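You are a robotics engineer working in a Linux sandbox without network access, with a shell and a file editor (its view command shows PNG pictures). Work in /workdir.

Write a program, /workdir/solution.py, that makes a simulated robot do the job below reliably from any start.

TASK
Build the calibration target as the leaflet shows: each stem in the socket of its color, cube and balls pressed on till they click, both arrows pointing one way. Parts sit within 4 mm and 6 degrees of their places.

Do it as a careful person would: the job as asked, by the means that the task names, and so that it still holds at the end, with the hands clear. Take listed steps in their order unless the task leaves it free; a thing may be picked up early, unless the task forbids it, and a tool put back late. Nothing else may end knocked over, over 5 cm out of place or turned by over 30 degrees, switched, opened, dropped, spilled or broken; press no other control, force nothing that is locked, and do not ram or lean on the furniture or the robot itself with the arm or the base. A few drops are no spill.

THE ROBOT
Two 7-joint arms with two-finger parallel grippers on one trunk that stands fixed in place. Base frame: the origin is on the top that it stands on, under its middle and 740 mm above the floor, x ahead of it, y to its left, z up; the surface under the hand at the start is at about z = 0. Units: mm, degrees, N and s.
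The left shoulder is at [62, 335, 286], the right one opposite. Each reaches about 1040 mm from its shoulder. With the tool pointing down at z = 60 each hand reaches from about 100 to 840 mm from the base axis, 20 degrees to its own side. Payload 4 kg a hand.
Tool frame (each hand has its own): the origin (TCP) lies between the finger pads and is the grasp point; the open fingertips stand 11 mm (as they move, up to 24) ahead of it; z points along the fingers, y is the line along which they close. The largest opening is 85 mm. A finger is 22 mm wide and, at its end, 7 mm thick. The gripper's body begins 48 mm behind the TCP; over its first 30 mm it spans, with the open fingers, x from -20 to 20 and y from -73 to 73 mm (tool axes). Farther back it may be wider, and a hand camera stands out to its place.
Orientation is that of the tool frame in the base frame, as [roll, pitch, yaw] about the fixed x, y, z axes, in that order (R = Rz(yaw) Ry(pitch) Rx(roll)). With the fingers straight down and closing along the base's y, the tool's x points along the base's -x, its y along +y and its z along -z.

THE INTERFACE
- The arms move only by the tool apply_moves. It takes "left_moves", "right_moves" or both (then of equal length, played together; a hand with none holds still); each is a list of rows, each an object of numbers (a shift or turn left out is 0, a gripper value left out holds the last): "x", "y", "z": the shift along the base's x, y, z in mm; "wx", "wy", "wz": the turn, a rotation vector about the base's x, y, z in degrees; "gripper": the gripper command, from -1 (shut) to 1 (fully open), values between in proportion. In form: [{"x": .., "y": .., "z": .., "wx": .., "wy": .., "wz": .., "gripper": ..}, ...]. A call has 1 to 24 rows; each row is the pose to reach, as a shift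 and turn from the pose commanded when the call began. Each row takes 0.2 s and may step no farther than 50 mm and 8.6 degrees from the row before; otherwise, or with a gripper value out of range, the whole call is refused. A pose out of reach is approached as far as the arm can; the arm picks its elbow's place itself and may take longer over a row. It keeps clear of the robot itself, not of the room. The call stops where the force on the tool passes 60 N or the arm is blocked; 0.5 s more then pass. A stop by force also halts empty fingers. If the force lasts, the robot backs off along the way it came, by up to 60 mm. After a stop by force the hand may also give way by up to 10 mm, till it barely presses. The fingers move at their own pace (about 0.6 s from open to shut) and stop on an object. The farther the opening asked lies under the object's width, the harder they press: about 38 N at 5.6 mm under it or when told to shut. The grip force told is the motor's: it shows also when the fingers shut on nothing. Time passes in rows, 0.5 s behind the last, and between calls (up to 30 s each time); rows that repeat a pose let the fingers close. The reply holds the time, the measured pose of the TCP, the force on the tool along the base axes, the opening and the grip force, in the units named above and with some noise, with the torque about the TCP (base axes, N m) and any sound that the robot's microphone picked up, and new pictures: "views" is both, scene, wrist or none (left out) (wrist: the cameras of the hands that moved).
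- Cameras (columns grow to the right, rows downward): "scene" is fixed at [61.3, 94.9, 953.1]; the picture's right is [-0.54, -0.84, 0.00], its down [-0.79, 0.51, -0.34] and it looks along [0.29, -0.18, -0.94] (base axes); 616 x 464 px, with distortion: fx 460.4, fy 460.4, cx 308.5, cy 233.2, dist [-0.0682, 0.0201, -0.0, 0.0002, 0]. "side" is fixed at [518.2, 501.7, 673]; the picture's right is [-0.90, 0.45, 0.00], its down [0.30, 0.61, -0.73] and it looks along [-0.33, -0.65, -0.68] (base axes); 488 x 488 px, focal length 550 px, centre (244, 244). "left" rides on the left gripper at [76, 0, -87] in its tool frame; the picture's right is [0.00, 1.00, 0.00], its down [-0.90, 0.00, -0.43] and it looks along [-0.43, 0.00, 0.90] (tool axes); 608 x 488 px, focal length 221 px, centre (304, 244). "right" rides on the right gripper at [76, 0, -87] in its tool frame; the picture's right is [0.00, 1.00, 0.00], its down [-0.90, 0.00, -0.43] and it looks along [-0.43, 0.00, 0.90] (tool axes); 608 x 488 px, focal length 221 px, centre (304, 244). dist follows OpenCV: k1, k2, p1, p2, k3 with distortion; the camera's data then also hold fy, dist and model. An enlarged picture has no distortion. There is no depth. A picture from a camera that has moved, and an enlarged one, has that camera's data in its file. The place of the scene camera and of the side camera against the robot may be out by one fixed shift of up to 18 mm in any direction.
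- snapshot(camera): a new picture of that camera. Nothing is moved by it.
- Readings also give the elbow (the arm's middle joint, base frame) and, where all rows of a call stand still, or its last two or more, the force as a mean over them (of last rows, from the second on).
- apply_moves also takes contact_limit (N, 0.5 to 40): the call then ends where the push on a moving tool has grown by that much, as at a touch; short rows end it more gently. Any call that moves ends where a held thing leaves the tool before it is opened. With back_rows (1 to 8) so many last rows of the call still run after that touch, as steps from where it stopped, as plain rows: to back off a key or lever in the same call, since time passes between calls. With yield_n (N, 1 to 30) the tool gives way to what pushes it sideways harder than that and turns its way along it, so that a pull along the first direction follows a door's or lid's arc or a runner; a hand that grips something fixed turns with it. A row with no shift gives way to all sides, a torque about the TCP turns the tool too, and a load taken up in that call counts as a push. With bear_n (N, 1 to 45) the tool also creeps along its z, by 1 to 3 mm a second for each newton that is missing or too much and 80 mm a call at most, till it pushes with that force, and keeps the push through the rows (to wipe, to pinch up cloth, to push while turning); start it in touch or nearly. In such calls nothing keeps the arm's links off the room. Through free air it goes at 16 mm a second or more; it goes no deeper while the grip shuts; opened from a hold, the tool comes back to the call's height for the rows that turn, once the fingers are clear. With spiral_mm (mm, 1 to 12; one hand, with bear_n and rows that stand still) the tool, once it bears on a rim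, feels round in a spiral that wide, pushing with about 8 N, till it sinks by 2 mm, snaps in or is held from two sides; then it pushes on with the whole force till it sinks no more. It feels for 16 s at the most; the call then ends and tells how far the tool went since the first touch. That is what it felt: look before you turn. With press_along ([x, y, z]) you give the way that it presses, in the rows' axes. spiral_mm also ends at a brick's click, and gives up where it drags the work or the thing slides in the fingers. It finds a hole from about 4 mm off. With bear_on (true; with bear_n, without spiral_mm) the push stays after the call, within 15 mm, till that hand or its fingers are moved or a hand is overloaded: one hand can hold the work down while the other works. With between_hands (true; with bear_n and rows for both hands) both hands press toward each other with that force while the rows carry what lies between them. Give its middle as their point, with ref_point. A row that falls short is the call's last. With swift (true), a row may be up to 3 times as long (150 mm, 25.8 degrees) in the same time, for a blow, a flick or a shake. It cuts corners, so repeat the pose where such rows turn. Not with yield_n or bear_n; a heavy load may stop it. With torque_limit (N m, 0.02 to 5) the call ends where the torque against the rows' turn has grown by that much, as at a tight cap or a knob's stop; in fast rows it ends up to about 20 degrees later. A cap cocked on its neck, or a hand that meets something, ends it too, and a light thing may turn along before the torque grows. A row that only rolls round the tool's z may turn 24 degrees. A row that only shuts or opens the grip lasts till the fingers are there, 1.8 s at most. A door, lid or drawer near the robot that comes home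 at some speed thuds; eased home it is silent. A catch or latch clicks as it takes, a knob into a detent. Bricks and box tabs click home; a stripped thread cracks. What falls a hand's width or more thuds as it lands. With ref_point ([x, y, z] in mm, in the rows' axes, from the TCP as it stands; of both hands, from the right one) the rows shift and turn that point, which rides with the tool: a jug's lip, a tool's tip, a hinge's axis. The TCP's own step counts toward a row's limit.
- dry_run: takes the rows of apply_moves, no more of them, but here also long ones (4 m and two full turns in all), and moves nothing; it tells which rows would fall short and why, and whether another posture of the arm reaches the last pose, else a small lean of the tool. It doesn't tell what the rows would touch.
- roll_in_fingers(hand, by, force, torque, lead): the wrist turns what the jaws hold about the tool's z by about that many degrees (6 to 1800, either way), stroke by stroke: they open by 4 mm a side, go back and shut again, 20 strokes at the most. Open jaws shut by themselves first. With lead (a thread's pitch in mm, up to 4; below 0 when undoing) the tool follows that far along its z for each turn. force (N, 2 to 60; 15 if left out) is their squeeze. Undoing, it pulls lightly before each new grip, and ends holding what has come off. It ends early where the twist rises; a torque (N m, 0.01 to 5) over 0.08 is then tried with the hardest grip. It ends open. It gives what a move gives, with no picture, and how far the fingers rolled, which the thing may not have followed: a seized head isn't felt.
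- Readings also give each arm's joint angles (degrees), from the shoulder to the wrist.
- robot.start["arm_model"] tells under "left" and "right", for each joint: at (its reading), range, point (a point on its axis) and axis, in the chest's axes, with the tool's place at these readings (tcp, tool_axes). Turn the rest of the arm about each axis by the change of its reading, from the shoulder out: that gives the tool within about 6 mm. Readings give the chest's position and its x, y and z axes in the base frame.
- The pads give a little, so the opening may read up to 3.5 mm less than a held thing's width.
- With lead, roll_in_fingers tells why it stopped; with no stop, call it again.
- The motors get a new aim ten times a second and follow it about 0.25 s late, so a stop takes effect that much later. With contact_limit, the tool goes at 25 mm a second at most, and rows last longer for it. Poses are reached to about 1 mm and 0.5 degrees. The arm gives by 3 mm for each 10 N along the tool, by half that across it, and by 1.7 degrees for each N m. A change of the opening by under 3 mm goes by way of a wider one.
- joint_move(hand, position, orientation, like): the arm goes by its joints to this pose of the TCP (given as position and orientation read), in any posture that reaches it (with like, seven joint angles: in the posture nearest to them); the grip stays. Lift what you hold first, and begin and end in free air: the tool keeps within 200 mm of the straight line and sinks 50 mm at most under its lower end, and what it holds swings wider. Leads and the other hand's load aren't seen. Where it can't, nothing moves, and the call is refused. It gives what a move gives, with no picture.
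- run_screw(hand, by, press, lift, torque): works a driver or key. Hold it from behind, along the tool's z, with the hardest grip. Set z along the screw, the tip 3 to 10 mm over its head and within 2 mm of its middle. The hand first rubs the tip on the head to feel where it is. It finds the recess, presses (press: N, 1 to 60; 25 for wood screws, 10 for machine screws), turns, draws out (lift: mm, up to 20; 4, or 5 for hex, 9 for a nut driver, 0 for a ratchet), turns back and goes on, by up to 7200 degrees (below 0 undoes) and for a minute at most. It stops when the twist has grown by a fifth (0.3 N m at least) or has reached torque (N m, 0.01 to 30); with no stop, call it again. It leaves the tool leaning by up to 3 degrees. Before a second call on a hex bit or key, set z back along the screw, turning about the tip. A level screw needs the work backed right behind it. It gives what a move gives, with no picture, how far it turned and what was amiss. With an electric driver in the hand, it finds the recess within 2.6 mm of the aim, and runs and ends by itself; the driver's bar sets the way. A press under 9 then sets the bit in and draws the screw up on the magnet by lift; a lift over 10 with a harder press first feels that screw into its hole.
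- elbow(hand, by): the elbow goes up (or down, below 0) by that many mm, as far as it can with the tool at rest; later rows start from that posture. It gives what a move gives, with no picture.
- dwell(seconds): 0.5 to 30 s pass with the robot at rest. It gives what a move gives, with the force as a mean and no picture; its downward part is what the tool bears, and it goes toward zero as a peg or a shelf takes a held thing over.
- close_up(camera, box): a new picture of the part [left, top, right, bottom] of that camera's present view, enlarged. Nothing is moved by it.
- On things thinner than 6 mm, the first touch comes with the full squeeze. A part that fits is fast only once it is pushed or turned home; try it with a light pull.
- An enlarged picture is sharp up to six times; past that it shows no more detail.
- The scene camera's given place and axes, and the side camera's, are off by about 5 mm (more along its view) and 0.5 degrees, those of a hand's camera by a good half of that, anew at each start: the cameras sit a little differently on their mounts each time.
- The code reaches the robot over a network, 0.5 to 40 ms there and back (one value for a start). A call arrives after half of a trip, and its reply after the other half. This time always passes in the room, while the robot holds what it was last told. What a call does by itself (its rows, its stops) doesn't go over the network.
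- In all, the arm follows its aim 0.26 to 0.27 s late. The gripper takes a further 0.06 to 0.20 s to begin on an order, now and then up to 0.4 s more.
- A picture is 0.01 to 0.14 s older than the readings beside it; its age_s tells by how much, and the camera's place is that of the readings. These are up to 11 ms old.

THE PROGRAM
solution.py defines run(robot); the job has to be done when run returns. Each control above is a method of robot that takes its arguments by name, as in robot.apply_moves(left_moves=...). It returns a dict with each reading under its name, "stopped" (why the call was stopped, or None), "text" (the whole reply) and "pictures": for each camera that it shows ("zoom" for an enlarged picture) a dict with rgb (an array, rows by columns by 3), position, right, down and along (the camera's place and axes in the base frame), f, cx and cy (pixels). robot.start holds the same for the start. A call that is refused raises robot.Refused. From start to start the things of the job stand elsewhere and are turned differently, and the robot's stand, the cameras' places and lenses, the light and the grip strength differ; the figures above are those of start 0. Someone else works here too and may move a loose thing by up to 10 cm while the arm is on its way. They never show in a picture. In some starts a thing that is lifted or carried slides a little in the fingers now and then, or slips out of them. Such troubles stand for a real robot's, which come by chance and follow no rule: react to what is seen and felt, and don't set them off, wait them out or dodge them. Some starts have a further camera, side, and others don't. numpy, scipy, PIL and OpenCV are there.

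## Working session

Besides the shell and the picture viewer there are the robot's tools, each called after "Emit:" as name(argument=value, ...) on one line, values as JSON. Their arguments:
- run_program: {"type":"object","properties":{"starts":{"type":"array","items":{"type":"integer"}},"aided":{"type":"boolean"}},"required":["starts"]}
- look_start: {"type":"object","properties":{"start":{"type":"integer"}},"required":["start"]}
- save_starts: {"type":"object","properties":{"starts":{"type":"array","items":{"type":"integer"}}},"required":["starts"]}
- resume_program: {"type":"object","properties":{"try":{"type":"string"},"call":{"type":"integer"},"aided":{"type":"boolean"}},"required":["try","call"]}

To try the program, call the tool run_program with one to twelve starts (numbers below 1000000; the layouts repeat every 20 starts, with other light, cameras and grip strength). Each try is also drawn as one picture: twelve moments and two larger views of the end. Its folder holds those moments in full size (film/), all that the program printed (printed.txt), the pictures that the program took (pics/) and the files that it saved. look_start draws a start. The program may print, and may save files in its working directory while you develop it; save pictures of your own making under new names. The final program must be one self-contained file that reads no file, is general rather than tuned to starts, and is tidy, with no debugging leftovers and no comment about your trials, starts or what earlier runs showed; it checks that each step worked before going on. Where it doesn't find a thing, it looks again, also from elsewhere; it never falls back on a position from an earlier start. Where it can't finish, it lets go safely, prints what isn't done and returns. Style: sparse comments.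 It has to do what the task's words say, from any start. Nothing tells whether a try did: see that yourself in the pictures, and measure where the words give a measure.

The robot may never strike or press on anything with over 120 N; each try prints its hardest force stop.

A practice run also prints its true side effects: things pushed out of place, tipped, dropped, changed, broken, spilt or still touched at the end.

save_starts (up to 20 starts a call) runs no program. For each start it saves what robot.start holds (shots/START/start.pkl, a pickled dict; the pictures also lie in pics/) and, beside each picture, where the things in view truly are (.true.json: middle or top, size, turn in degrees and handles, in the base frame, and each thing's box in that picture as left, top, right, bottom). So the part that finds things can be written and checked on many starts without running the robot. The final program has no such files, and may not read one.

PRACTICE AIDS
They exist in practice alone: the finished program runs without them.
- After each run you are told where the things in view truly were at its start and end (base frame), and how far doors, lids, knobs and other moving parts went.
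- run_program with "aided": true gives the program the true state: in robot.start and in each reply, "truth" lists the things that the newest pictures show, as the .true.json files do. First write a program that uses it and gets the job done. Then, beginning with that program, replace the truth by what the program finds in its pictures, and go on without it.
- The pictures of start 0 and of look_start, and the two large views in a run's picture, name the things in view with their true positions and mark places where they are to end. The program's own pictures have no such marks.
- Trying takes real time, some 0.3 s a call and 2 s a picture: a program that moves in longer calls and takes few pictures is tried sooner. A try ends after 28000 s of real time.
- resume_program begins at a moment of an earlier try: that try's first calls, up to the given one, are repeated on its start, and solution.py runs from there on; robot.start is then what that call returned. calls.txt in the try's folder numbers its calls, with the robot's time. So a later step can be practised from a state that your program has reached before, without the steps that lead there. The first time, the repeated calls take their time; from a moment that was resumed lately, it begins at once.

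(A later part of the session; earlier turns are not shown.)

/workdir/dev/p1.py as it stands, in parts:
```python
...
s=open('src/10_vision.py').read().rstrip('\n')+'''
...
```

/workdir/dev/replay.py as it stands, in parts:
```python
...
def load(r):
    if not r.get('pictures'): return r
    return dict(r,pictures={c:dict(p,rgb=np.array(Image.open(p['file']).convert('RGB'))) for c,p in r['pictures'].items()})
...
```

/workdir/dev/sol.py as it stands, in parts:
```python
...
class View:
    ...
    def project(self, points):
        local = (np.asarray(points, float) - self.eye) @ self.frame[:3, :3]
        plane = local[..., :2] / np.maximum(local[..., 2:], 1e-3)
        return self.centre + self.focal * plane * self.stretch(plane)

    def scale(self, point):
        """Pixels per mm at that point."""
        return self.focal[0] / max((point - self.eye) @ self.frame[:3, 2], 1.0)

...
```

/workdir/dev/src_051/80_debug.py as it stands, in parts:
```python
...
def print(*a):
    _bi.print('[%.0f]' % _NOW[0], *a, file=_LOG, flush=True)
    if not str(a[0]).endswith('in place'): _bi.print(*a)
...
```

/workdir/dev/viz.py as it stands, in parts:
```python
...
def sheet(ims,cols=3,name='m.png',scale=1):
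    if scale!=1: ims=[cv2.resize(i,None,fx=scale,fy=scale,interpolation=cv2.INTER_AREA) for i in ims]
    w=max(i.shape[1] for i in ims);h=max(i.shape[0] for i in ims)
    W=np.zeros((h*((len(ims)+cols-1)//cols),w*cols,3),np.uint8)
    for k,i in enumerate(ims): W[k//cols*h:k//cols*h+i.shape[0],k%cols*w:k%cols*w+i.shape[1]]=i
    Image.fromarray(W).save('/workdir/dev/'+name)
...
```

```bash
cd /workdir/dev
cat > chk.py <<'EOF'
import numpy as np, math, glob, json, sys
from PIL import Image, ImageDraw
from sol import View
S={"green":(-52,46),"red":(40,-56),"blue":(-48,-50),"yellow":(34,60)}
def check(run,R):
    W=Image.new('RGB',(4*330,3*330))
    for i,(k,(b,*st,c)) in enumerate(R.items()):
        a=math.radians(b[2]-90); M=np.array([[math.cos(a),-math.sin(a)],[math.sin(a),math.cos(a)]])
        print(k,'stems off',[round(float(np.linalg.norm(np.array(s[:2])-b[:2]-M@S[n])),1) for n,s in zip(S,st)],'cube',c[0]-b[0],c[1]-b[1],c[2]-b[2])
        d=f'/workdir/runs/{run}_start{k}'
        im=Image.open(sorted(glob.glob(d+'/film/*.png'))[-1]).convert('RGB')
        j=dict(json.load(open(d+'/pics/000_scene.json'))); j['rgb']=np.array(im); s=im.size[0]/Image.open(d+'/pics/000_scene.png').size[0]
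        v=View(j); P=np.array([*b[:2],60.]); p=v.project(P)*s; r=135*v.scale(P)*s
        t=im.crop((p[0]-r,p[1]-r,p[0]+r,p[1]+r)).resize((330,330),Image.LANCZOS); ImageDraw.Draw(t).text((4,4),str(k),fill=(255,0,0))
        W.paste(t,(i%4*330,i//4*330))
    W.save('/workdir/dev/ends.png')
EOF
python3 - <<'EOF'
from chk import *
check('052',{324:((223,-65,-82),(281,-103),(176,-15),(264,-9),(198,-129),(223,-65,-82)),
325:((330,-57,72),(295,2),(350,-123),(269,-90),(381,-11),(330,-57,72)),
326:((281,-50,91),(229,-4),(322,-105),(234,-100),(314,11),(281,-50,91)),
327:((358,10,-167),(325,-51),(403,62),(418,-25),(292,29),(358,10,-166)),
328:((181,57,162),(121,22),(246,78),(214,-4),(134,108),(181,57,162)),
329:((328,-32,-113),(358,-95),(313,36),(392,-5),(274,-73),(328,-32,-113)),
330:((209,-95,69),(176,-33),(226,-161),(146,-125),(261,-51),(209,-95,69)),
331:((348,57,-89),(401,12),(308,113),(396,108),(315,-3),(348,57,-89)),
332:((341,-48,-89),(394,-92),(300,7),(388,3),(309,-108),(341,-48,-89)),
333:((227,-80,-100),(270,-133),(197,-17),(282,-38),(184,-133),(227,-80,-100)),
334:((370,-146,-90),(422,-192),(330,-90),(418,-97),(336,-206),(370,-146,-89)),
335:((329,75,87),(279,124),(366,17),(278,27),(366,133),(329,75,87))})
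EOF
ls ../runs/052_start332 ; ls ../runs/052_start332/pics/*.png | xargs -n1 basename | tr '\n' ' '
```

```text
324 stems off [0.3, 0.4, 0.5, 0.4] cube 0 0 0
325 stems off [0.9, 0.8, 0.3, 0.6] cube 0 0 0
326 stems off [1.2, 0.3, 0.8, 0.4] cube 0 0 0
327 stems off [0.1, 0.7, 0.7, 0.6] cube 0 0 1
328 stems off [0.3, 0.7, 0.3, 0.5] cube 0 0 0
329 stems off [0.4, 0.8, 0.4, 1.2] cube 0 0 0
330 stems off [1.0, 0.7, 0.6, 1.3] cube 0 0 0
331 stems off [0.2, 1.2, 0.9, 0.6] cube 0 0 0
332 stems off [1.1, 0.3, 0.2, 1.1] cube 0 0 0
333 stems off [1.3, 1.0, 1.5, 0.9] cube 0 0 0
334 stems off [0.0, 0.0, 1.0, 0.0] cube 0 0 1
335 stems off [0.6, 0.0, 0.7, 0.2] cube 0 0 0
calls.txt
film
film.png
pics
printed.txt
solution.py
000_left.png 000_right.png 000_scene.png 000_side.png 006_scene.png 010_left.png 016_right.png 021_right.png 022_zoom.png 026_zoom.png 029_zoom.png 038_left.png 039_zoom.png 042_zoom.png 046_zoom.png 050_left.png 051_zoom.png 056_left.png 057_zoom.png 065_zoom.png 067_zoom.png 072_left.png 074_zoom.png 084_zoom.png 089_left.png 090_zoom.png 098_zoom.png 100_zoom.png 105_left.png 107_zoom.png 116_zoom.png 122_left.png 123_zoom.png 134_zoom.png 136_zoom.png 140_left.png 143_zoom.png 150_zoom.png 157_left.png 158_zoom.png 168_zoom.png 170_zoom.png 174_left.png 176_zoom.png 185_zoom.png 191_left.png 192_zoom.png 202_zoom.png 204_zoom.png 208_left.png 211_zoom.png 216_zoom.png 223_left.png 224_zoom.png 231_zoom.png 234_zoom.png 238_left.png 240_zoom.png 245_zoom.png 252_zoom.png 257_left.png 258_zoom.png 268_zoom.png 270_zoom.png 274_left.png 276_zoom.png 283_zoom.png 292_right.png 293_zoom.png 308_right.png 315_zoom.png 316_right.png 322_zoom.png 323_right.png 328_zoom.png 329_right.png 336_scene.png 339_left.png 345_right.png 350_right.png 351_zoom.png 359_zoom.png 361_zoom.png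 365_right.png 367_zoom.png 374_zoom.png 379_right.png 380_zoom.png 389_zoom.png 391_zoom.png 396_right.png 398_zoom.png 406_zoom.png 407_zoom.png 408_zoom.png 409_zoom.png 412_right.png 413_zoom.png 414_zoom.png 415_zoom.png 
```

View /workdir/dev/ends.png

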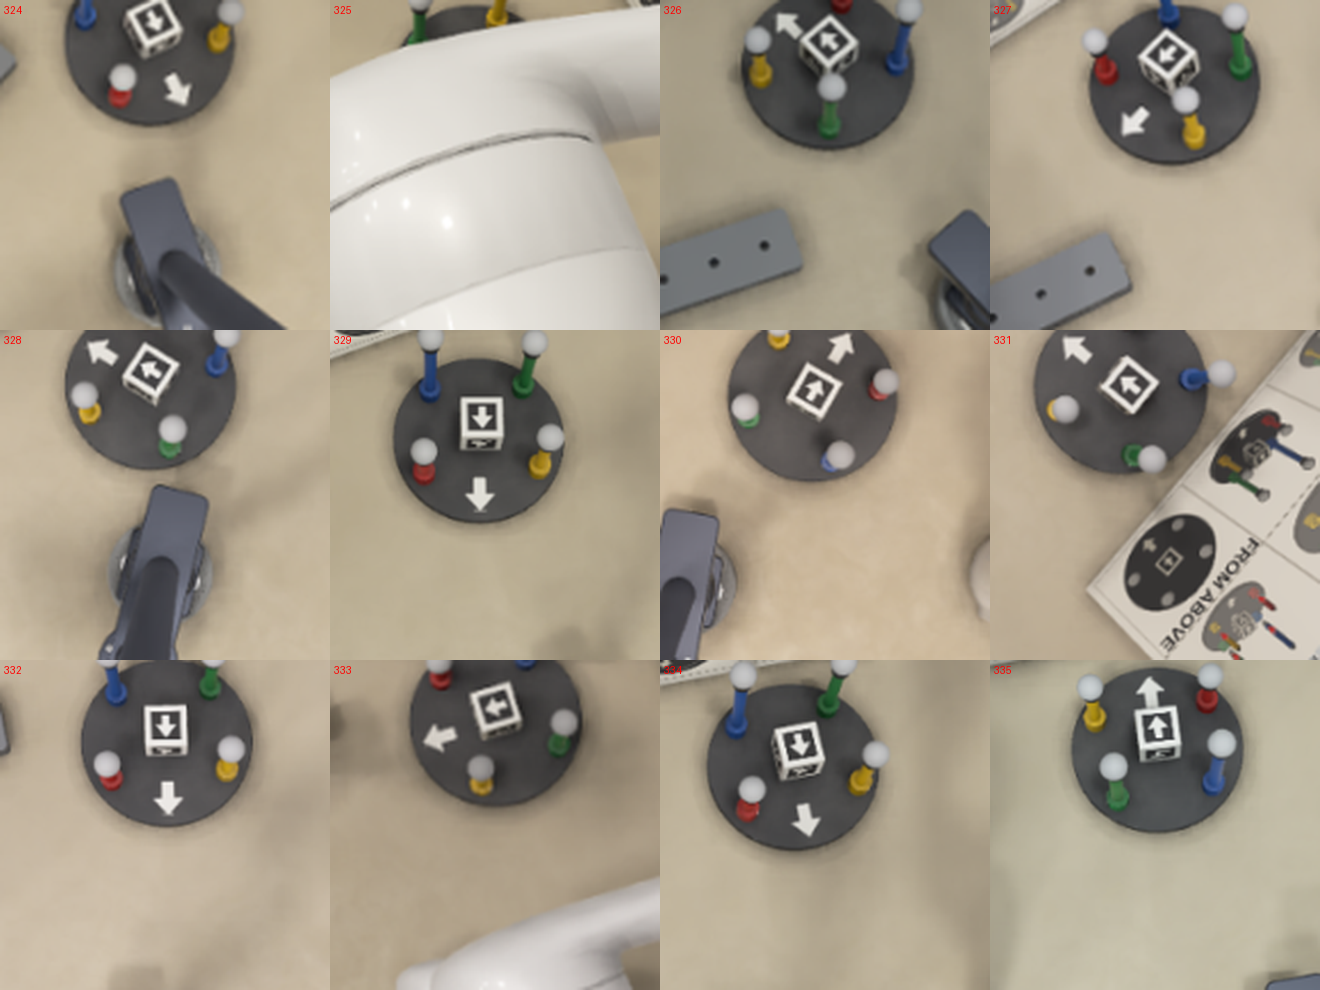

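View /workdir/runs/052_start325/film.png

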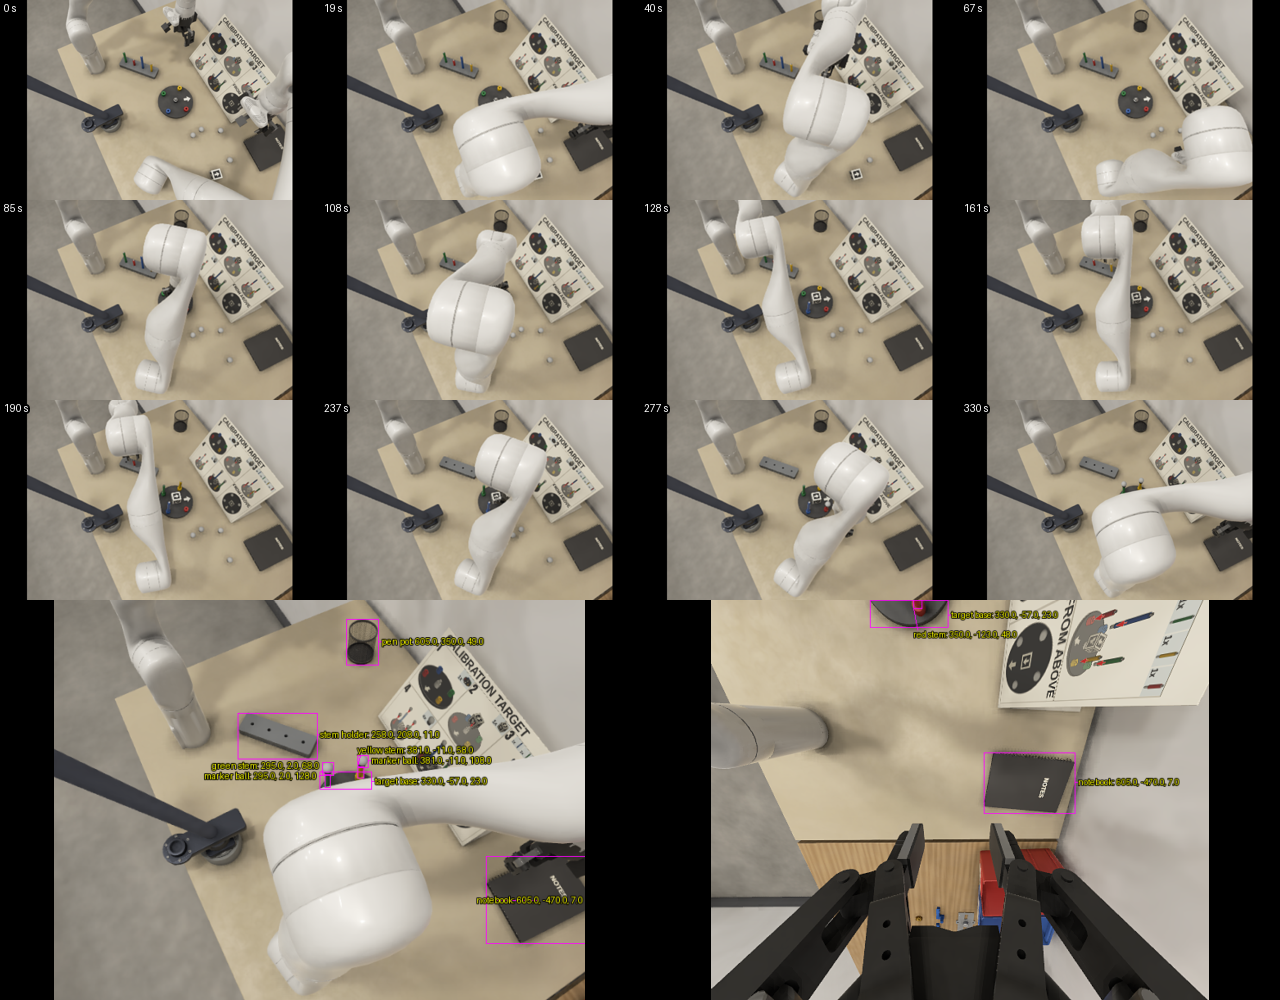

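```bash
cd /workdir/dev; python3 - <<'EOF'
from viz import *
d='/workdir/runs/052_start332/pics/'
sheet([np.array(Image.open(d+n+'.png').convert('RGB')) for n in ('292_right','293_zoom','308_right','315_zoom','336_scene','351_zoom')],3,scale=.7)
EOF
sed -n 255,290p ../runs/052_start332/calls.txt | tr '\n' ';'; for f in 292_right 293_zoom 308_right 350_right; do python3 -c "
import json;j=json.load(open('/workdir/runs/052_start332/pics/$f.json'));print('$f',j['position'])"; done; ls ../runs/052_start325/film
```

```text
255 270.9 s dry_run;256 270.9 s dry_run;257 272.6 s apply_moves;258 274.3 s apply_moves;259 274.3 s snapshot;260 274.5 s close_up;261 275.1 s dry_run;262 275.1 s dry_run;263 276.5 s apply_moves;264 280.4 s apply_moves;265 281.3 s apply_moves;266 282.9 s apply_moves;267 284.6 s apply_moves;268 286.9 s apply_moves;269 287.4 s dry_run;270 287.5 s dry_run;271 288.8 s apply_moves;272 292.3 s apply_moves;273 293.6 s apply_moves;274 293.6 s snapshot;275 295.0 s apply_moves;276 295.7 s apply_moves;277 295.8 s dry_run;278 298.9 s apply_moves;279 300.1 s apply_moves;280 301.4 s apply_moves;281 301.4 s close_up;282 301.4 s snapshot;283 301.5 s dry_run;284 303.2 s apply_moves;285 306.9 s apply_moves;286 308.2 s apply_moves;287 308.2 s close_up;288 308.3 s snapshot;289 308.3 s dry_run;290 309.6 s apply_moves;292_right [475.3, -185.4, 233.8]
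293_zoom [475.3, -185.4, 233.8]
308_right [520.4, -292.2, 233.5]
350_right [394.9, -358.5, 180.8]
00_0s.png
01_19s.png
02_40s.png
03_67s.png
04_85s.png
05_108s.png
06_128s.png
07_161s.png
08_190s.png
09_237s.png
10_277s.png
11_330s.png
```

View /workdir/dev/m.png

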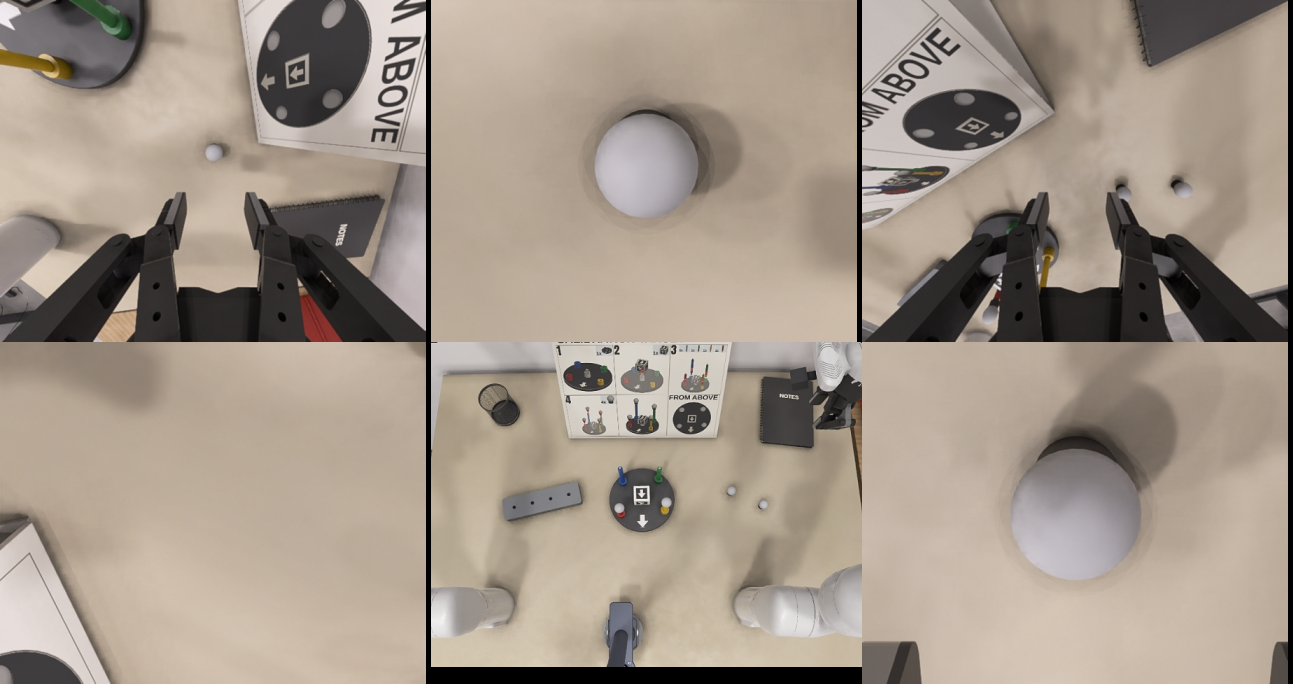

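Emit:
run_program(starts=[336,337,338,339,340,341,342,343,346,354,358,351])

```text
start 336: the program ran to its end; ended at 352 s after 313 calls; force stops 0; side effects: none; picture: runs/053_start336/film.png
truly, at the start (base frame, mm): target base middle [249.0, -58.0, 23.0], turned -25.0 degrees; green stem middle [328.0, 277.0, 58.0], turned -111.0 degrees; red stem middle [310.0, 230.0, 38.0], turned -111.0 degrees; blue stem middle [292.0, 184.0, 68.0], turned -111.0 degrees; yellow stem middle [274.0, 137.0, 48.0], turned -111.0 degrees; marker ball middle [339.0, -277.0, 16.0], turned 69.0 degrees; marker ball middle [134.0, -228.0, 16.0], turned 7.0 degrees; marker ball middle [299.0, -385.0, 16.0], turned -6.0 degrees; marker ball middle [306.0, -476.0, 16.0], turned 89.0 degrees; code cube middle [451.0, -341.0, 20.0], turned -167.0 degrees; leaflet middle [512.0, -5.0, 133.0], turned -89.0 degrees; notebook middle [555.0, -470.0, 7.0], turned -96.0 degrees; stem holder middle [301.0, 207.0, 11.0], turned -111.0 degrees; parts bin middle [555.0, -770.0, 63.0], turned -88.0 degrees; pen pot middle [555.0, 350.0, 49.0], turned -90.0 degrees
truly, at the end (base frame, mm): target base middle [249.0, -58.0, 23.0], turned -25.0 degrees; green stem middle [312.0, -30.0, 68.0], turned -106.0 degrees; red stem middle [181.0, -72.0, 48.0], turned -60.0 degrees; blue stem middle [223.0, 6.0, 78.0], turned -121.0 degrees; yellow stem middle [289.0, -114.0, 58.0], turned -105.0 degrees; marker ball middle [312.0, -30.0, 128.0], turned 74.0 degrees; marker ball middle [181.0, -72.0, 88.0], turned 12.0 degrees; marker ball middle [289.0, -114.0, 108.0], turned 0.0 degrees; marker ball middle [223.0, 6.0, 148.0], turned 94.0 degrees; code cube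 middle [249.0, -58.0, 54.0], turned -24.0 degrees; pen pot middle [555.0, 350.0, 49.0], turned -90.0 degrees; notebook middle [555.0, -470.0, 7.0], turned -96.0 degrees; stem holder middle [300.0, 207.0, 11.0], turned -111.0 degrees
cube: in place
blue stem: in place
green stem: in place
yellow stem: in place
red stem: in place
ball on the red stem: in place
ball on the yellow stem: in place
ball on the green stem: in place
ball on the blue stem: in place
The target is built.

start 337: the program ran to its end; ended at 390 s after 350 calls; force stops 0; side effects: none; picture: runs/053_start337/film.png
truly, at the start (base frame, mm): target base middle [200.0, -128.0, 23.0], turned -68.0 degrees; green stem middle [277.0, 196.0, 58.0], turned -103.0 degrees; red stem middle [266.0, 147.0, 38.0], turned -103.0 degrees; blue stem middle [255.0, 99.0, 68.0], turned -103.0 degrees; yellow stem middle [244.0, 50.0, 48.0], turned -103.0 degrees; marker ball middle [350.0, -35.0, 16.0], turned -3.0 degrees; marker ball middle [459.0, -213.0, 16.0], turned -123.0 degrees; marker ball middle [449.0, -70.0, 16.0], turned 132.0 degrees; marker ball middle [453.0, -315.0, 16.0], turned 27.0 degrees; code cube middle [421.0, -417.0, 20.0], turned 164.0 degrees; leaflet middle [602.0, 27.0, 133.0], turned -90.0 degrees; pen pot middle [605.0, 350.0, 49.0], turned -90.0 degrees; stem holder middle [261.0, 123.0, 11.0], turned -103.0 degrees; notebook middle [605.0, -470.0, 7.0], turned -96.0 degrees
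truly, at the end (base frame, mm): target base middle [200.0, -128.0, 23.0], turned -68.0 degrees; green stem middle [265.0, -151.0, 68.0], turned -97.0 degrees; red stem middle [142.0, -91.0, 48.0], turned -82.0 degrees; blue stem middle [226.0, -64.0, 78.0], turned -96.0 degrees; yellow stem middle [191.0, -196.0, 58.0], turned -96.0 degrees; marker ball middle [142.0, -91.0, 88.0], turned 4.0 degrees; marker ball middle [265.0, -151.0, 128.0], turned -117.0 degrees; marker ball middle [191.0, -196.0, 108.0], turned 140.0 degrees; marker ball middle [226.0, -64.0, 148.0], turned 33.0 degrees; code cube middle [200.0, -128.0, 54.0], turned -68.0 degrees; pen pot middle [605.0, 350.0, 49.0], turned -90.0 degrees; notebook middle [605.0, -470.0, 7.0], turned -96.0 degrees
cube: in place
blue stem: in place
green stem: in place
yellow stem: in place
red stem: in place
ball on the red stem: in place
ball on the yellow stem: in place
ball on the green stem: in place
ball on the blue stem: in place
The target is built.

start 338: the program ran to its end; ended at 354 s after 318 calls; force stops 0; side effects: none; picture: runs/053_start338/film.png
truly, at the start (base frame, mm): target base middle [261.0, -98.0, 23.0], turned 142.0 degrees; green stem middle [297.0, 305.0, 58.0], turned -97.0 degrees; red stem middle [292.0, 255.0, 38.0], turned -97.0 degrees; blue stem middle [286.0, 205.0, 68.0], turned -97.0 degrees; yellow stem middle [280.0, 156.0, 48.0], turned -97.0 degrees; marker ball middle [364.0, 128.0, 16.0], turned 120.0 degrees; marker ball middle [417.0, -287.0, 16.0], turned -114.0 degrees; marker ball middle [489.0, -209.0, 16.0], turned 150.0 degrees; marker ball middle [337.0, -267.0, 16.0], turned 60.0 degrees; code cube middle [289.0,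 -413.0, 20.0], turned -153.0 degrees; leaflet middle [649.0, -155.0, 133.0], turned -89.0 degrees; stem holder middle [289.0, 230.0, 11.0], turned -97.0 degrees; notebook middle [655.0, -470.0, 7.0], turned -96.0 degrees; pen pot middle [655.0, 350.0, 49.0], turned -90.0 degrees
truly, at the end (base frame, mm): target base middle [261.0, -98.0, 23.0], turned 142.0 degrees; green stem middle [193.0, -110.0, 68.0], turned -90.0 degrees; red stem middle [329.0, -101.0, 48.0], turned -179.0 degrees; blue stem middle [270.0, -167.0, 78.0], turned -90.0 degrees; yellow stem middle [235.0, -34.0, 58.0], turned -90.0 degrees; marker ball middle [329.0, -101.0, 88.0], turned 127.0 degrees; marker ball middle [270.0, -167.0, 148.0], turned -107.0 degrees; marker ball middle [235.0, -34.0, 108.0], turned 141.0 degrees; marker ball middle [193.0, -110.0, 128.0], turned 67.0 degrees; code cube middle [261.0, -98.0, 54.0], turned 142.0 degrees; pen pot middle [655.0, 350.0, 49.0], turned -90.0 degrees; stem holder middle [288.0, 229.0, 11.0], turned -96.0 degrees; leaflet middle [649.0, -155.0, 133.0], turned -89.0 degrees; notebook middle [655.0, -470.0, 7.0], turned -96.0 degrees
cube: in place
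blue stem: in place
green stem: in place
yellow stem: in place
red stem: in place
ball on the red stem: in place
ball on the yellow stem: in place
ball on the green stem: in place
ball on the blue stem: in place
The target is built.

start 339: the program ran to its end; ended at 326 s after 301 calls; force stops 0; side effects: none; picture: runs/053_start339/film.png
truly, at the start (base frame, mm): target base middle [281.0, -22.0, 23.0], turned -139.0 degrees; green stem middle [359.0, 329.0, 58.0], turned -83.0 degrees; red stem middle [364.0, 280.0, 38.0], turned -83.0 degrees; blue stem middle [370.0, 230.0, 68.0], turned -83.0 degrees; yellow stem middle [376.0, 180.0, 48.0], turned -83.0 degrees; marker ball middle [230.0, -408.0, 16.0], turned -157.0 degrees; marker ball middle [69.0, -91.0, 16.0], turned 143.0 degrees; marker ball middle [299.0, -401.0, 16.0], turned -33.0 degrees; marker ball middle [344.0, -347.0, 16.0], turned 83.0 degrees; code cube middle [258.0, -224.0, 20.0], turned 69.0 degrees; leaflet middle [564.0, 63.0, 133.0], turned -91.0 degrees; stem holder middle [367.0, 255.0, 11.0], turned -83.0 degrees; pen pot middle [555.0, 400.0, 49.0], turned -90.0 degrees; notebook middle [555.0, -420.0, 7.0], turned -96.0 degrees
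truly, at the end (base frame, mm): target base middle [281.0, -22.0, 23.0], turned -139.0 degrees; green stem middle [280.0, -91.0, 68.0], turned -103.0 degrees; red stem middle [298.0, 45.0, 48.0], turned -162.0 degrees; blue stem middle [350.0, -25.0, 78.0], turned -118.0 degrees; yellow stem middle [214.0, -35.0, 58.0], turned -87.0 degrees; marker ball middle [280.0, -91.0, 128.0], turned -162.0 degrees; marker ball middle [350.0, -25.0, 148.0], turned 138.0 degrees; marker ball middle [214.0, -35.0, 108.0], turned -36.0 degrees; marker ball middle [298.0, 45.0, 88.0], turned 80.0 degrees; code cube middle [281.0, -22.0, 54.0], turned -139.0 degrees; pen pot middle [555.0, 400.0, 49.0], turned -90.0 degrees; stem holder middle [367.0, 255.0, 11.0], turned -83.0 degrees; notebook middle [555.0, -420.0, 7.0], turned -96.0 degrees
cube: in place
blue stem: in place
green stem: in place
yellow stem: in place
red stem: in place
ball on the red stem: in place
ball on the yellow stem: in place
ball on the green stem: in place
ball on the blue stem: in place
The target is built.

start 340: the program ran to its end; ended at 478 s after 429 calls; force stops 0; side effects: none; picture: runs/053_start340/film.png
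truly, at the start (base frame, mm): target base middle [332.0, -90.0, 23.0], turned 33.0 degrees; green stem middle [338.0, 229.0, 58.0], turned -69.0 degrees; red stem middle [356.0, 183.0, 38.0], turned -69.0 degrees; blue stem middle [374.0, 136.0, 68.0], turned -69.0 degrees; yellow stem middle [392.0, 89.0, 48.0], turned -69.0 degrees; marker ball middle [201.0, -347.0, 16.0], turned -8.0 degrees; marker ball middle [369.0, -338.0, 16.0], turned -156.0 degrees; marker ball middle [390.0, -247.0, 16.0], turned -121.0 degrees; marker ball middle [112.0, -90.0, 16.0], turned -86.0 degrees; code cube middle [351.0, -485.0, 20.0], turned -131.0 degrees; leaflet middle [572.0, -111.0, 133.0], turned -89.0 degrees; stem holder middle [365.0, 159.0, 11.0], turned -69.0 degrees; pen pot middle [555.0, 300.0, 49.0], turned -90.0 degrees; notebook middle [555.0, -520.0, 7.0], turned -96.0 degrees
truly, at the end (base frame, mm): target base middle [332.0, -90.0, 23.0], turned 33.0 degrees; green stem middle [341.0, -22.0, 68.0], turned -65.0 degrees; red stem middle [307.0, -154.0, 48.0], turned -65.0 degrees; blue stem middle [264.0, -77.0, 78.0], turned -81.0 degrees; yellow stem middle [401.0, -85.0, 58.0], turned -124.0 degrees; marker ball middle [341.0, -22.0, 128.0], turned -16.0 degrees; marker ball middle [307.0, -154.0, 88.0], turned -153.0 degrees; marker ball middle [401.0, -85.0, 108.0], turned -62.0 degrees; marker ball middle [264.0, -77.0, 148.0], turned -85.0 degrees; code cube middle [332.0, -90.0, 54.0], turned 33.0 degrees; pen pot middle [555.0, 300.0, 49.0], turned -90.0 degrees; notebook middle [555.0, -520.0, 7.0], turned -96.0 degrees; leaflet middle [572.0, -111.0, 133.0], turned -89.0 degrees; stem holder middle [365.0, 159.0, 11.0], turned -69.0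 degrees
cube: it does not go in
cube: it is not where it was
cube: in place
blue stem: in place
green stem: in place
yellow stem: in place
red stem: in place
ball on the red stem: in place
ball on the yellow stem: in place
ball on the green stem: in place
ball on the blue stem: in place
The target is built.

start 341: the program ran to its end; ended at 333 s after 304 calls; force stops 0; side effects: none; picture: runs/053_start341/film.png
truly, at the start (base frame, mm): target base middle [326.0, 16.0, 23.0], turned 1.0 degrees; green stem middle [248.0, 303.0, 58.0], turned -111.0 degrees; red stem middle [230.0, 257.0, 38.0], turned -111.0 degrees; blue stem middle [212.0, 210.0, 68.0], turned -111.0 degrees; yellow stem middle [194.0, 163.0, 48.0], turned -111.0 degrees; marker ball middle [193.0, 59.0, 16.0], turned -74.0 degrees; marker ball middle [111.0, -88.0, 16.0], turned 92.0 degrees; marker ball middle [145.0, -242.0, 16.0], turned 68.0 degrees; marker ball middle [401.0, -110.0, 16.0], turned 98.0 degrees; code cube middle [324.0, -193.0, 20.0], turned -124.0 degrees; pen pot middle [555.0, 400.0, 49.0], turned -90.0 degrees; leaflet middle [555.0, 101.0, 133.0], turned -85.0 degrees; stem holder middle [221.0, 233.0, 11.0], turned -111.0 degrees; notebook middle [555.0, -420.0, 7.0], turned -96.0 degrees
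truly, at the end (base frame, mm): target base middle [326.0, 16.0, 23.0], turned 1.0 degrees; green stem middle [371.0, 69.0, 68.0], turned -96.0 degrees; red stem middle [270.0, -24.0, 48.0], turned -155.0 degrees; blue stem middle [275.0, 64.0, 78.0], turned -110.0 degrees; yellow stem middle [386.0, -17.0, 58.0], turned -126.0 degrees; marker ball middle [270.0, -24.0, 88.0], turned -74.0 degrees; marker ball middle [275.0, 64.0, 148.0], turned 93.0 degrees; marker ball middle [371.0, 69.0, 128.0], turned 39.0 degrees; marker ball middle [386.0, -17.0, 108.0], turned 98.0 degrees; code cube middle [326.0, 16.0, 54.0], turned 1.0 degrees; pen pot middle [555.0, 400.0, 49.0], turned -90.0 degrees; notebook middle [555.0, -420.0, 7.0], turned -96.0 degrees; leaflet middle [555.0, 101.0, 133.0], turned -85.0 degrees; stem holder middle [221.0, 233.0, 11.0], turned -111.0 degrees
cube: in place
blue stem: in place
green stem: in place
yellow stem: in place
red stem: in place
ball on the red stem: in place
ball on the yellow stem: in place
ball on the green stem: in place
ball on the blue stem: in place
The target is built.

start 342: the program ran to its end; ended at 371 s after 330 calls; force stops 0; side effects: none; picture: runs/053_start342/film.png
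truly, at the start (base frame, mm): target base middle [230.0, 87.0, 23.0], turned 149.0 degrees; green stem middle [483.0, 280.0, 58.0], turned -124.0 degrees; red stem middle [455.0, 238.0, 38.0], turned -124.0 degrees; blue stem middle [428.0, 197.0, 68.0], turned -124.0 degrees; yellow stem middle [400.0, 155.0, 48.0], turned -124.0 degrees; marker ball middle [439.0, 41.0, 16.0], turned -92.0 degrees; marker ball middle [175.0, -265.0, 16.0], turned 19.0 degrees; marker ball middle [177.0, -87.0, 16.0], turned 123.0 degrees; marker ball middle [191.0, -156.0, 16.0], turned -116.0 degrees; code cube middle [137.0, -208.0, 20.0], turned -149.0 degrees; leaflet middle [493.0, -169.0, 133.0], turned -138.0 degrees; stem holder middle [442.0, 218.0, 11.0], turned -124.0 degrees; pen pot middle [781.0, 138.0, 49.0], turned -135.0 degrees
truly, at the end (base frame, mm): target base middle [230.0, 87.0, 23.0], turned 149.0 degrees; green stem middle [164.0, 67.0, 68.0], turned -125.0 degrees; red stem middle [299.0, 93.0, 48.0], turned -84.0 degrees; blue stem middle [248.0, 20.0, 78.0], turned -125.0 degrees; yellow stem middle [197.0, 148.0, 58.0], turned -125.0 degrees; marker ball middle [248.0, 20.0, 148.0], turned -93.0 degrees; marker ball middle [164.0, 67.0, 128.0], turned 18.0 degrees; marker ball middle [299.0, 93.0, 88.0], turned 121.0 degrees; marker ball middle [197.0, 148.0, 108.0], turned -116.0 degrees; code cube middle [230.0, 87.0, 54.0], turned 149.0 degrees; leaflet middle [493.0, -169.0, 133.0], turned -138.0 degrees; stem holder middle [441.0, 218.0, 11.0], turned -123.0 degrees; notebook middle [202.0, -442.0, 7.0], turned -141.0 degrees
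cube: in place
blue stem: in place
green stem: in place
yellow stem: in place
red stem: in place
ball on the red stem: in place
ball on the yellow stem: in place
ball on the green stem: in place
ball on the blue stem: in place
The target is built.

start 343: the program ran to its end; ended at 341 s after 315 calls; force stops 0; side effects: none; picture: runs/053_start343/film.png
truly, at the start (base frame, mm): target base middle [202.0, 10.0, 23.0], turned 102.0 degrees; green stem middle [200.0, 360.0, 58.0], turned -103.0 degrees; red stem middle [189.0, 311.0, 38.0], turned -103.0 degrees; blue stem middle [177.0, 263.0, 68.0], turned -103.0 degrees; yellow stem middle [165.0, 214.0, 48.0], turned -103.0 degrees; marker ball middle [136.0, -224.0, 16.0], turned 71.0 degrees; marker ball middle [357.0, -235.0, 16.0], turned -32.0 degrees; marker ball middle [348.0, -34.0, 16.0], turned -33.0 degrees; marker ball middle [359.0, -291.0, 16.0], turned -77.0 degrees; code cube middle [199.0, -237.0, 20.0], turned -141.0 degrees; leaflet middle [511.0, -6.0, 133.0], turned -91.0 degrees; notebook middle [505.0, -420.0, 7.0], turned -96.0 degrees; pen pot middle [505.0, 400.0, 49.0], turned -90.0 degrees; stem holder middle [183.0, 287.0, 11.0], turned -103.0 degrees
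truly, at the end (base frame, mm): target base middle [202.0, 10.0, 23.0], turned 102.0 degrees; green stem middle [141.0, 44.0, 68.0], turned -106.0 degrees; red stem middle [252.0, -37.0, 48.0], turned -77.0 degrees; blue stem middle [165.0, -49.0, 78.0], turned -107.0 degrees; yellow stem middle [223.0, 75.0, 58.0], turned -107.0 degrees; marker ball middle [141.0, 44.0, 128.0], turned 68.0 degrees; marker ball middle [165.0, -49.0, 148.0], turned -35.0 degrees; marker ball middle [252.0, -37.0, 88.0], turned -51.0 degrees; marker ball middle [223.0, 75.0, 108.0], turned -79.0 degrees; code cube middle [202.0, 10.0, 54.0], turned 102.0 degrees; pen pot middle [505.0, 400.0, 49.0], turned -90.0 degrees; notebook middle [505.0, -420.0, 7.0], turned -96.0 degrees; stem holder middle [183.0, 287.0, 11.0], turned -103.0 degrees
cube: in place
blue stem: in place
green stem: in place
yellow stem: in place
red stem: in place
ball on the red stem: in place
ball on the yellow stem: in place
ball on the green stem: in place
ball on the blue stem: in place
The target is built.

start 346: the program ran to its end; ended at 379 s after 369 calls; force stops 0; side effects: none; picture: runs/053_start346/film.png
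truly, at the start (base frame, mm): target base middle [281.0, -50.0, 23.0], turned 91.0 degrees; green stem middle [238.0, 260.0, 58.0], turned -112.0 degrees; red stem middle [219.0, 213.0, 38.0], turned -112.0 degrees; blue stem middle [200.0, 167.0, 68.0], turned -112.0 degrees; yellow stem middle [181.0, 121.0, 48.0], turned -112.0 degrees; marker ball middle [139.0, -58.0, 16.0], turned 69.0 degrees; marker ball middle [68.0, -180.0, 16.0], turned -163.0 degrees; marker ball middle [319.0, -294.0, 16.0], turned 82.0 degrees; marker ball middle [486.0, -284.0, 16.0], turned 127.0 degrees; code cube middle [390.0, -222.0, 20.0], turned -164.0 degrees; leaflet middle [560.0, 66.0, 133.0], turned -92.0 degrees; notebook middle [555.0, -420.0, 7.0], turned -96.0 degrees; stem holder middle [209.0, 190.0, 11.0], turned -112.0 degrees; pen pot middle [555.0, 400.0, 49.0], turned -90.0 degrees
truly, at the end (base frame, mm): target base middle [281.0, -50.0, 23.0], turned 91.0 degrees; green stem middle [229.0, -4.0, 68.0], turned -115.0 degrees; red stem middle [322.0, -105.0, 48.0], turned -97.0 degrees; blue stem middle [234.0, -101.0, 78.0], turned -111.0 degrees; yellow stem middle [315.0, 10.0, 58.0], turned -112.0 degrees; marker ball middle [234.0, -101.0, 148.0], turned 58.0 degrees; marker ball middle [322.0, -105.0, 88.0], turned -162.0 degrees; marker ball middle [315.0, 10.0, 108.0], turned 82.0 degrees; marker ball middle [229.0, -4.0, 128.0], turned 128.0 degrees; code cube middle [281.0, -50.0, 54.0], turned 91.0 degrees; pen pot middle [555.0, 400.0, 49.0], turned -90.0 degrees; notebook middle [555.0, -420.0, 7.0], turned -96.0 degrees
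cube: in place
blue stem: in place
green stem: in place
yellow stem: in place
red stem: in place
ball on the red stem: in place
ball on the yellow stem: in place
ball on the green stem: in place
ball on the blue stem: the fingers closed to 0 mm
ball on the blue stem: it is not where it was
ball on the blue stem: in place
The target is built.

start 354: the program ran to its end; ended at 381 s after 337 calls; force stops 0; side effects: none; picture: runs/053_start354/film.png
truly, at the start (base frame, mm): target base middle [370.0, -146.0, 23.0], turned -90.0 degrees; green stem middle [301.0, 241.0, 58.0], turned -101.0 degrees; red stem middle [291.0, 192.0, 38.0], turned -101.0 degrees; blue stem middle [282.0, 143.0, 68.0], turned -101.0 degrees; yellow stem middle [272.0, 94.0, 48.0], turned -101.0 degrees; marker ball middle [190.0, -154.0, 16.0], turned -113.0 degrees; marker ball middle [400.0, -341.0, 16.0], turned 26.0 degrees; marker ball middle [389.0, 63.0, 16.0], turned 104.0 degrees; marker ball middle [231.0, -279.0, 16.0], turned -109.0 degrees; code cube middle [377.0, -282.0, 20.0], turned -71.0 degrees; leaflet middle [580.0, -47.0, 133.0], turned -89.0 degrees; notebook middle [605.0, -520.0, 7.0], turned -96.0 degrees; pen pot middle [605.0, 300.0, 49.0], turned -90.0 degrees; stem holder middle [287.0, 167.0, 11.0], turned -101.0 degrees
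truly, at the end (base frame, mm): target base middle [370.0, -146.0, 23.0], turned -90.0 degrees; green stem middle [422.0, -192.0, 68.0], turned 19.0 degrees; red stem middle [331.0, -90.0, 48.0], turned -146.0 degrees; blue stem middle [419.0, -97.0, 78.0], turned -71.0 degrees; yellow stem middle [336.0, -207.0, 58.0], turned -102.0 degrees; marker ball middle [422.0, -192.0, 128.0], turned 171.0 degrees; marker ball middle [336.0, -207.0, 108.0], turned 25.0 degrees; marker ball middle [331.0, -90.0, 88.0], turned 104.0 degrees; marker ball middle [419.0, -97.0, 148.0], turned -93.0 degrees; code cube middle [370.0, -146.0, 54.0], turned -90.0 degrees; pen pot middle [605.0, 300.0, 49.0], turned -90.0 degrees; notebook middle [605.0, -520.0, 7.0], turned -96.0 degrees; stem holder middle [286.0, 168.0, 11.0], turned -101.0 degrees
cube: in place
blue stem: in place
green stem: in place
yellow stem: in place
red stem: in place
ball on the red stem: in place
ball on the yellow stem: in place
ball on the green stem: in place
ball on the blue stem: in place
The target is built.

start 358: the program ran to its end; ended at 341 s after 311 calls; force stops 0; side effects: none; picture: runs/053_start358/film.png
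truly, at the start (base frame, mm): target base middle [261.0, -98.0, 23.0], turned 142.0 degrees; green stem middle [297.0, 305.0, 58.0], turned -97.0 degrees; red stem middle [292.0, 255.0, 38.0], turned -97.0 degrees; blue stem middle [286.0, 205.0, 68.0], turned -97.0 degrees; yellow stem middle [280.0, 156.0, 48.0], turned -97.0 degrees; marker ball middle [364.0, 128.0, 16.0], turned 120.0 degrees; marker ball middle [417.0, -287.0, 16.0], turned -114.0 degrees; marker ball middle [489.0, -209.0, 16.0], turned 150.0 degrees; marker ball middle [337.0, -267.0, 16.0], turned 60.0 degrees; code cube middle [289.0, -413.0, 20.0], turned -153.0 degrees; leaflet middle [649.0, -155.0, 133.0], turned -89.0 degrees; stem holder middle [289.0, 230.0, 11.0], turned -97.0 degrees; notebook middle [655.0, -470.0, 7.0], turned -96.0 degrees
truly, at the end (base frame, mm): target base middle [261.0, -98.0, 23.0], turned 142.0 degrees; green stem middle [192.0, -110.0, 68.0], turned -90.0 degrees; red stem middle [329.0, -101.0, 48.0], turned -60.0 degrees; blue stem middle [270.0, -166.0, 78.0], turned -90.0 degrees; yellow stem middle [235.0, -34.0, 58.0], turned -90.0 degrees; marker ball middle [235.0, -34.0, 108.0], turned 126.0 degrees; marker ball middle [192.0, -110.0, 128.0], turned -108.0 degrees; marker ball middle [270.0, -166.0, 148.0], turned 97.0 degrees; marker ball middle [329.0, -101.0, 88.0], turned 66.0 degrees; code cube middle [261.0, -98.0, 54.0], turned 141.0 degrees; pen pot middle [655.0, 350.0, 49.0], turned -90.0 degrees; stem holder middle [288.0, 230.0, 11.0], turned -97.0 degrees; leaflet middle [649.0, -155.0, 133.0], turned -89.0 degrees
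cube: in place
blue stem: in place
green stem: in place
yellow stem: in place
red stem: in place
ball on the red stem: in place
ball on the yellow stem: in place
ball on the green stem: in place
ball on the blue stem: in place
The target is built.

start 351: the program ran to its end; ended at 378 s after 350 calls; force stops 0; side effects: none; picture: runs/053_start351/film.png
truly, at the start (base frame, mm): target base middle [348.0, 57.0, 23.0], turned -89.0 degrees; green stem middle [316.0, 395.0, 58.0], turned -96.0 degrees; red stem middle [311.0, 346.0, 38.0], turned -96.0 degrees; blue stem middle [305.0, 296.0, 68.0], turned -96.0 degrees; yellow stem middle [300.0, 246.0, 48.0], turned -96.0 degrees; marker ball middle [295.0, -98.0, 16.0], turned -151.0 degrees; marker ball middle [184.0, -186.0, 16.0], turned 110.0 degrees; marker ball middle [408.0, -106.0, 16.0], turned -9.0 degrees; marker ball middle [256.0, -327.0, 16.0], turned -47.0 degrees; code cube middle [84.0, -118.0, 20.0], turned -36.0 degrees; leaflet middle [552.0, 88.0, 133.0], turned -91.0 degrees; pen pot middle [555.0, 450.0, 49.0], turned -90.0 degrees; stem holder middle [308.0, 321.0, 11.0], turned -96.0 degrees; notebook middle [555.0, -370.0, 7.0], turned -96.0 degrees
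truly, at the end (base frame, mm): target base middle [348.0, 57.0, 23.0], turned -89.0 degrees; green stem middle [401.0, 12.0, 68.0], turned 174.0 degrees; red stem middle [308.0, 113.0, 48.0], turned -96.0 degrees; blue stem middle [396.0, 108.0, 78.0], turned -141.0 degrees; yellow stem middle [315.0, -3.0, 58.0], turned -96.0 degrees; marker ball middle [308.0, 113.0, 88.0], turned -151.0 degrees; marker ball middle [401.0, 12.0, 128.0], turned 80.0 degrees; marker ball middle [315.0, -3.0, 108.0], turned 6.0 degrees; marker ball middle [396.0, 108.0, 148.0], turned 58.0 degrees; code cube middle [348.0, 57.0, 54.0], turned -89.0 degrees; pen pot middle [555.0, 450.0, 49.0], turned -90.0 degrees; stem holder middle [308.0, 321.0, 11.0], turned -96.0 degrees; notebook middle [555.0, -370.0, 7.0], turned -96.0 degrees; leaflet middle [552.0, 88.0, 133.0], turned -91.0 degrees
cube: in place
blue stem: in place
green stem: in place
yellow stem: in place
red stem: in place
ball on the red stem: in place
ball on the yellow stem: in place
ball on the green stem: in place
ball on the blue stem: in place
The target is built.
```

```bash
cd /workdir/dev
python3 - <<'EOF'
from chk import *
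R={336:((249,-58,-25),(312,-30),(181,-72),(223,6),(289,-114),(249,-58,-24)),
337:((200,-128,-68),(265,-151),(142,-91),(226,-64),(191,-196),(200,-128,-68)),
338:((261,-98,142),(193,-110),(329,-101),(270,-167),(235,-34),(261,-98,142)),
339:((281,-22,-139),(280,-91),(298,45),(350,-25),(214,-35),(281,-22,-139)),
340:((332,-90,33),(341,-22),(307,-154),(264,-77),(401,-85),(332,-90,33)),
341:((326,16,1),(371,69),(270,-24),(275,64),(386,-17),(326,16,1)),
342:((230,87,149),(164,67),(299,93),(248,20),(197,148),(230,87,149)),
343:((202,10,102),(141,44),(252,-37),(165,-49),(223,75),(202,10,102)),
346:((281,-50,91),(229,-4),(322,-105),(234,-101),(315,10),(281,-50,91)),
354:((370,-146,-90),(422,-192),(331,-90),(419,-97),(336,-207),(370,-146,-90)),
358:((261,-98,142),(192,-110),(329,-101),(270,-166),(235,-34),(261,-98,141)),
351:((348,57,-89),(401,12),(308,113),(396,108),(315,-3),(348,57,-89))}
check('053',R)
# last wide hand-camera view of the finished target in each try
from viz import sheet
ims=[]
for d in [f'/workdir/runs/053_start{k}' for k in R]:
    f=sorted(glob.glob(d+'/pics/*_left.png')+glob.glob(d+'/pics/*_right.png'))[-1]
    im=Image.open(f).convert('RGB').crop((104,0,504,330)); ImageDraw.Draw(im).text((4,4),d[-3:],fill=(255,0,0)); ims.append(np.array(im))
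sheet(ims,4,'ends.png',.85)
EOF
ls ../runs/053_start340/pics/*.png | xargs -n1 basename | head -50 | tr '\n' ' '
```

```text
336 stems off [0.7, 1.5, 1.2, 0.2] cube 0 0 1
337 stems off [0.5, 0.1, 0.4, 0.4] cube 0 0 0
338 stems off [0.7, 0.8, 0.9, 0.4] cube 0 0 0
339 stems off [0.6, 1.0, 0.5, 0.9] cube 0 0 0
340 stems off [1.4, 0.2, 0.1, 0.9] cube 0 0 0
341 stems off [0.2, 1.2, 0.9, 0.6] cube 0 0 0
342 stems off [0.9, 0.7, 0.2, 1.3] cube 0 0 0
343 stems off [0.6, 0.9, 0.5, 0.8] cube 0 0 0
346 stems off [1.2, 0.3, 0.2, 1.2] cube 0 0 0
354 stems off [0.0, 1.0, 1.4, 1.0] cube 0 0 0
358 stems off [1.0, 0.8, 1.0, 0.4] cube 0 0 -1
351 stems off [0.2, 1.2, 0.9, 0.6] cube 0 0 0
000_left.png 000_right.png 000_scene.png 000_side.png 006_scene.png 009_left.png 015_right.png 020_right.png 021_zoom.png 025_zoom.png 028_zoom.png 037_left.png 038_zoom.png 041_zoom.png 045_zoom.png 057_right.png 058_zoom.png 065_right.png 066_zoom.png 076_zoom.png 079_zoom.png 084_right.png 087_zoom.png 093_zoom.png 100_zoom.png 106_zoom.png 112_zoom.png 117_zoom.png 123_zoom.png 142_right.png 143_zoom.png 152_scene.png 155_left.png 161_right.png 167_right.png 168_zoom.png 172_right.png 173_zoom.png 182_zoom.png 184_zoom.png 189_right.png 191_zoom.png 197_zoom.png 204_right.png 205_zoom.png 215_zoom.png 217_zoom.png 221_right.png 223_zoom.png 232_zoom.png xargs: basename: terminated by signal 13
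```

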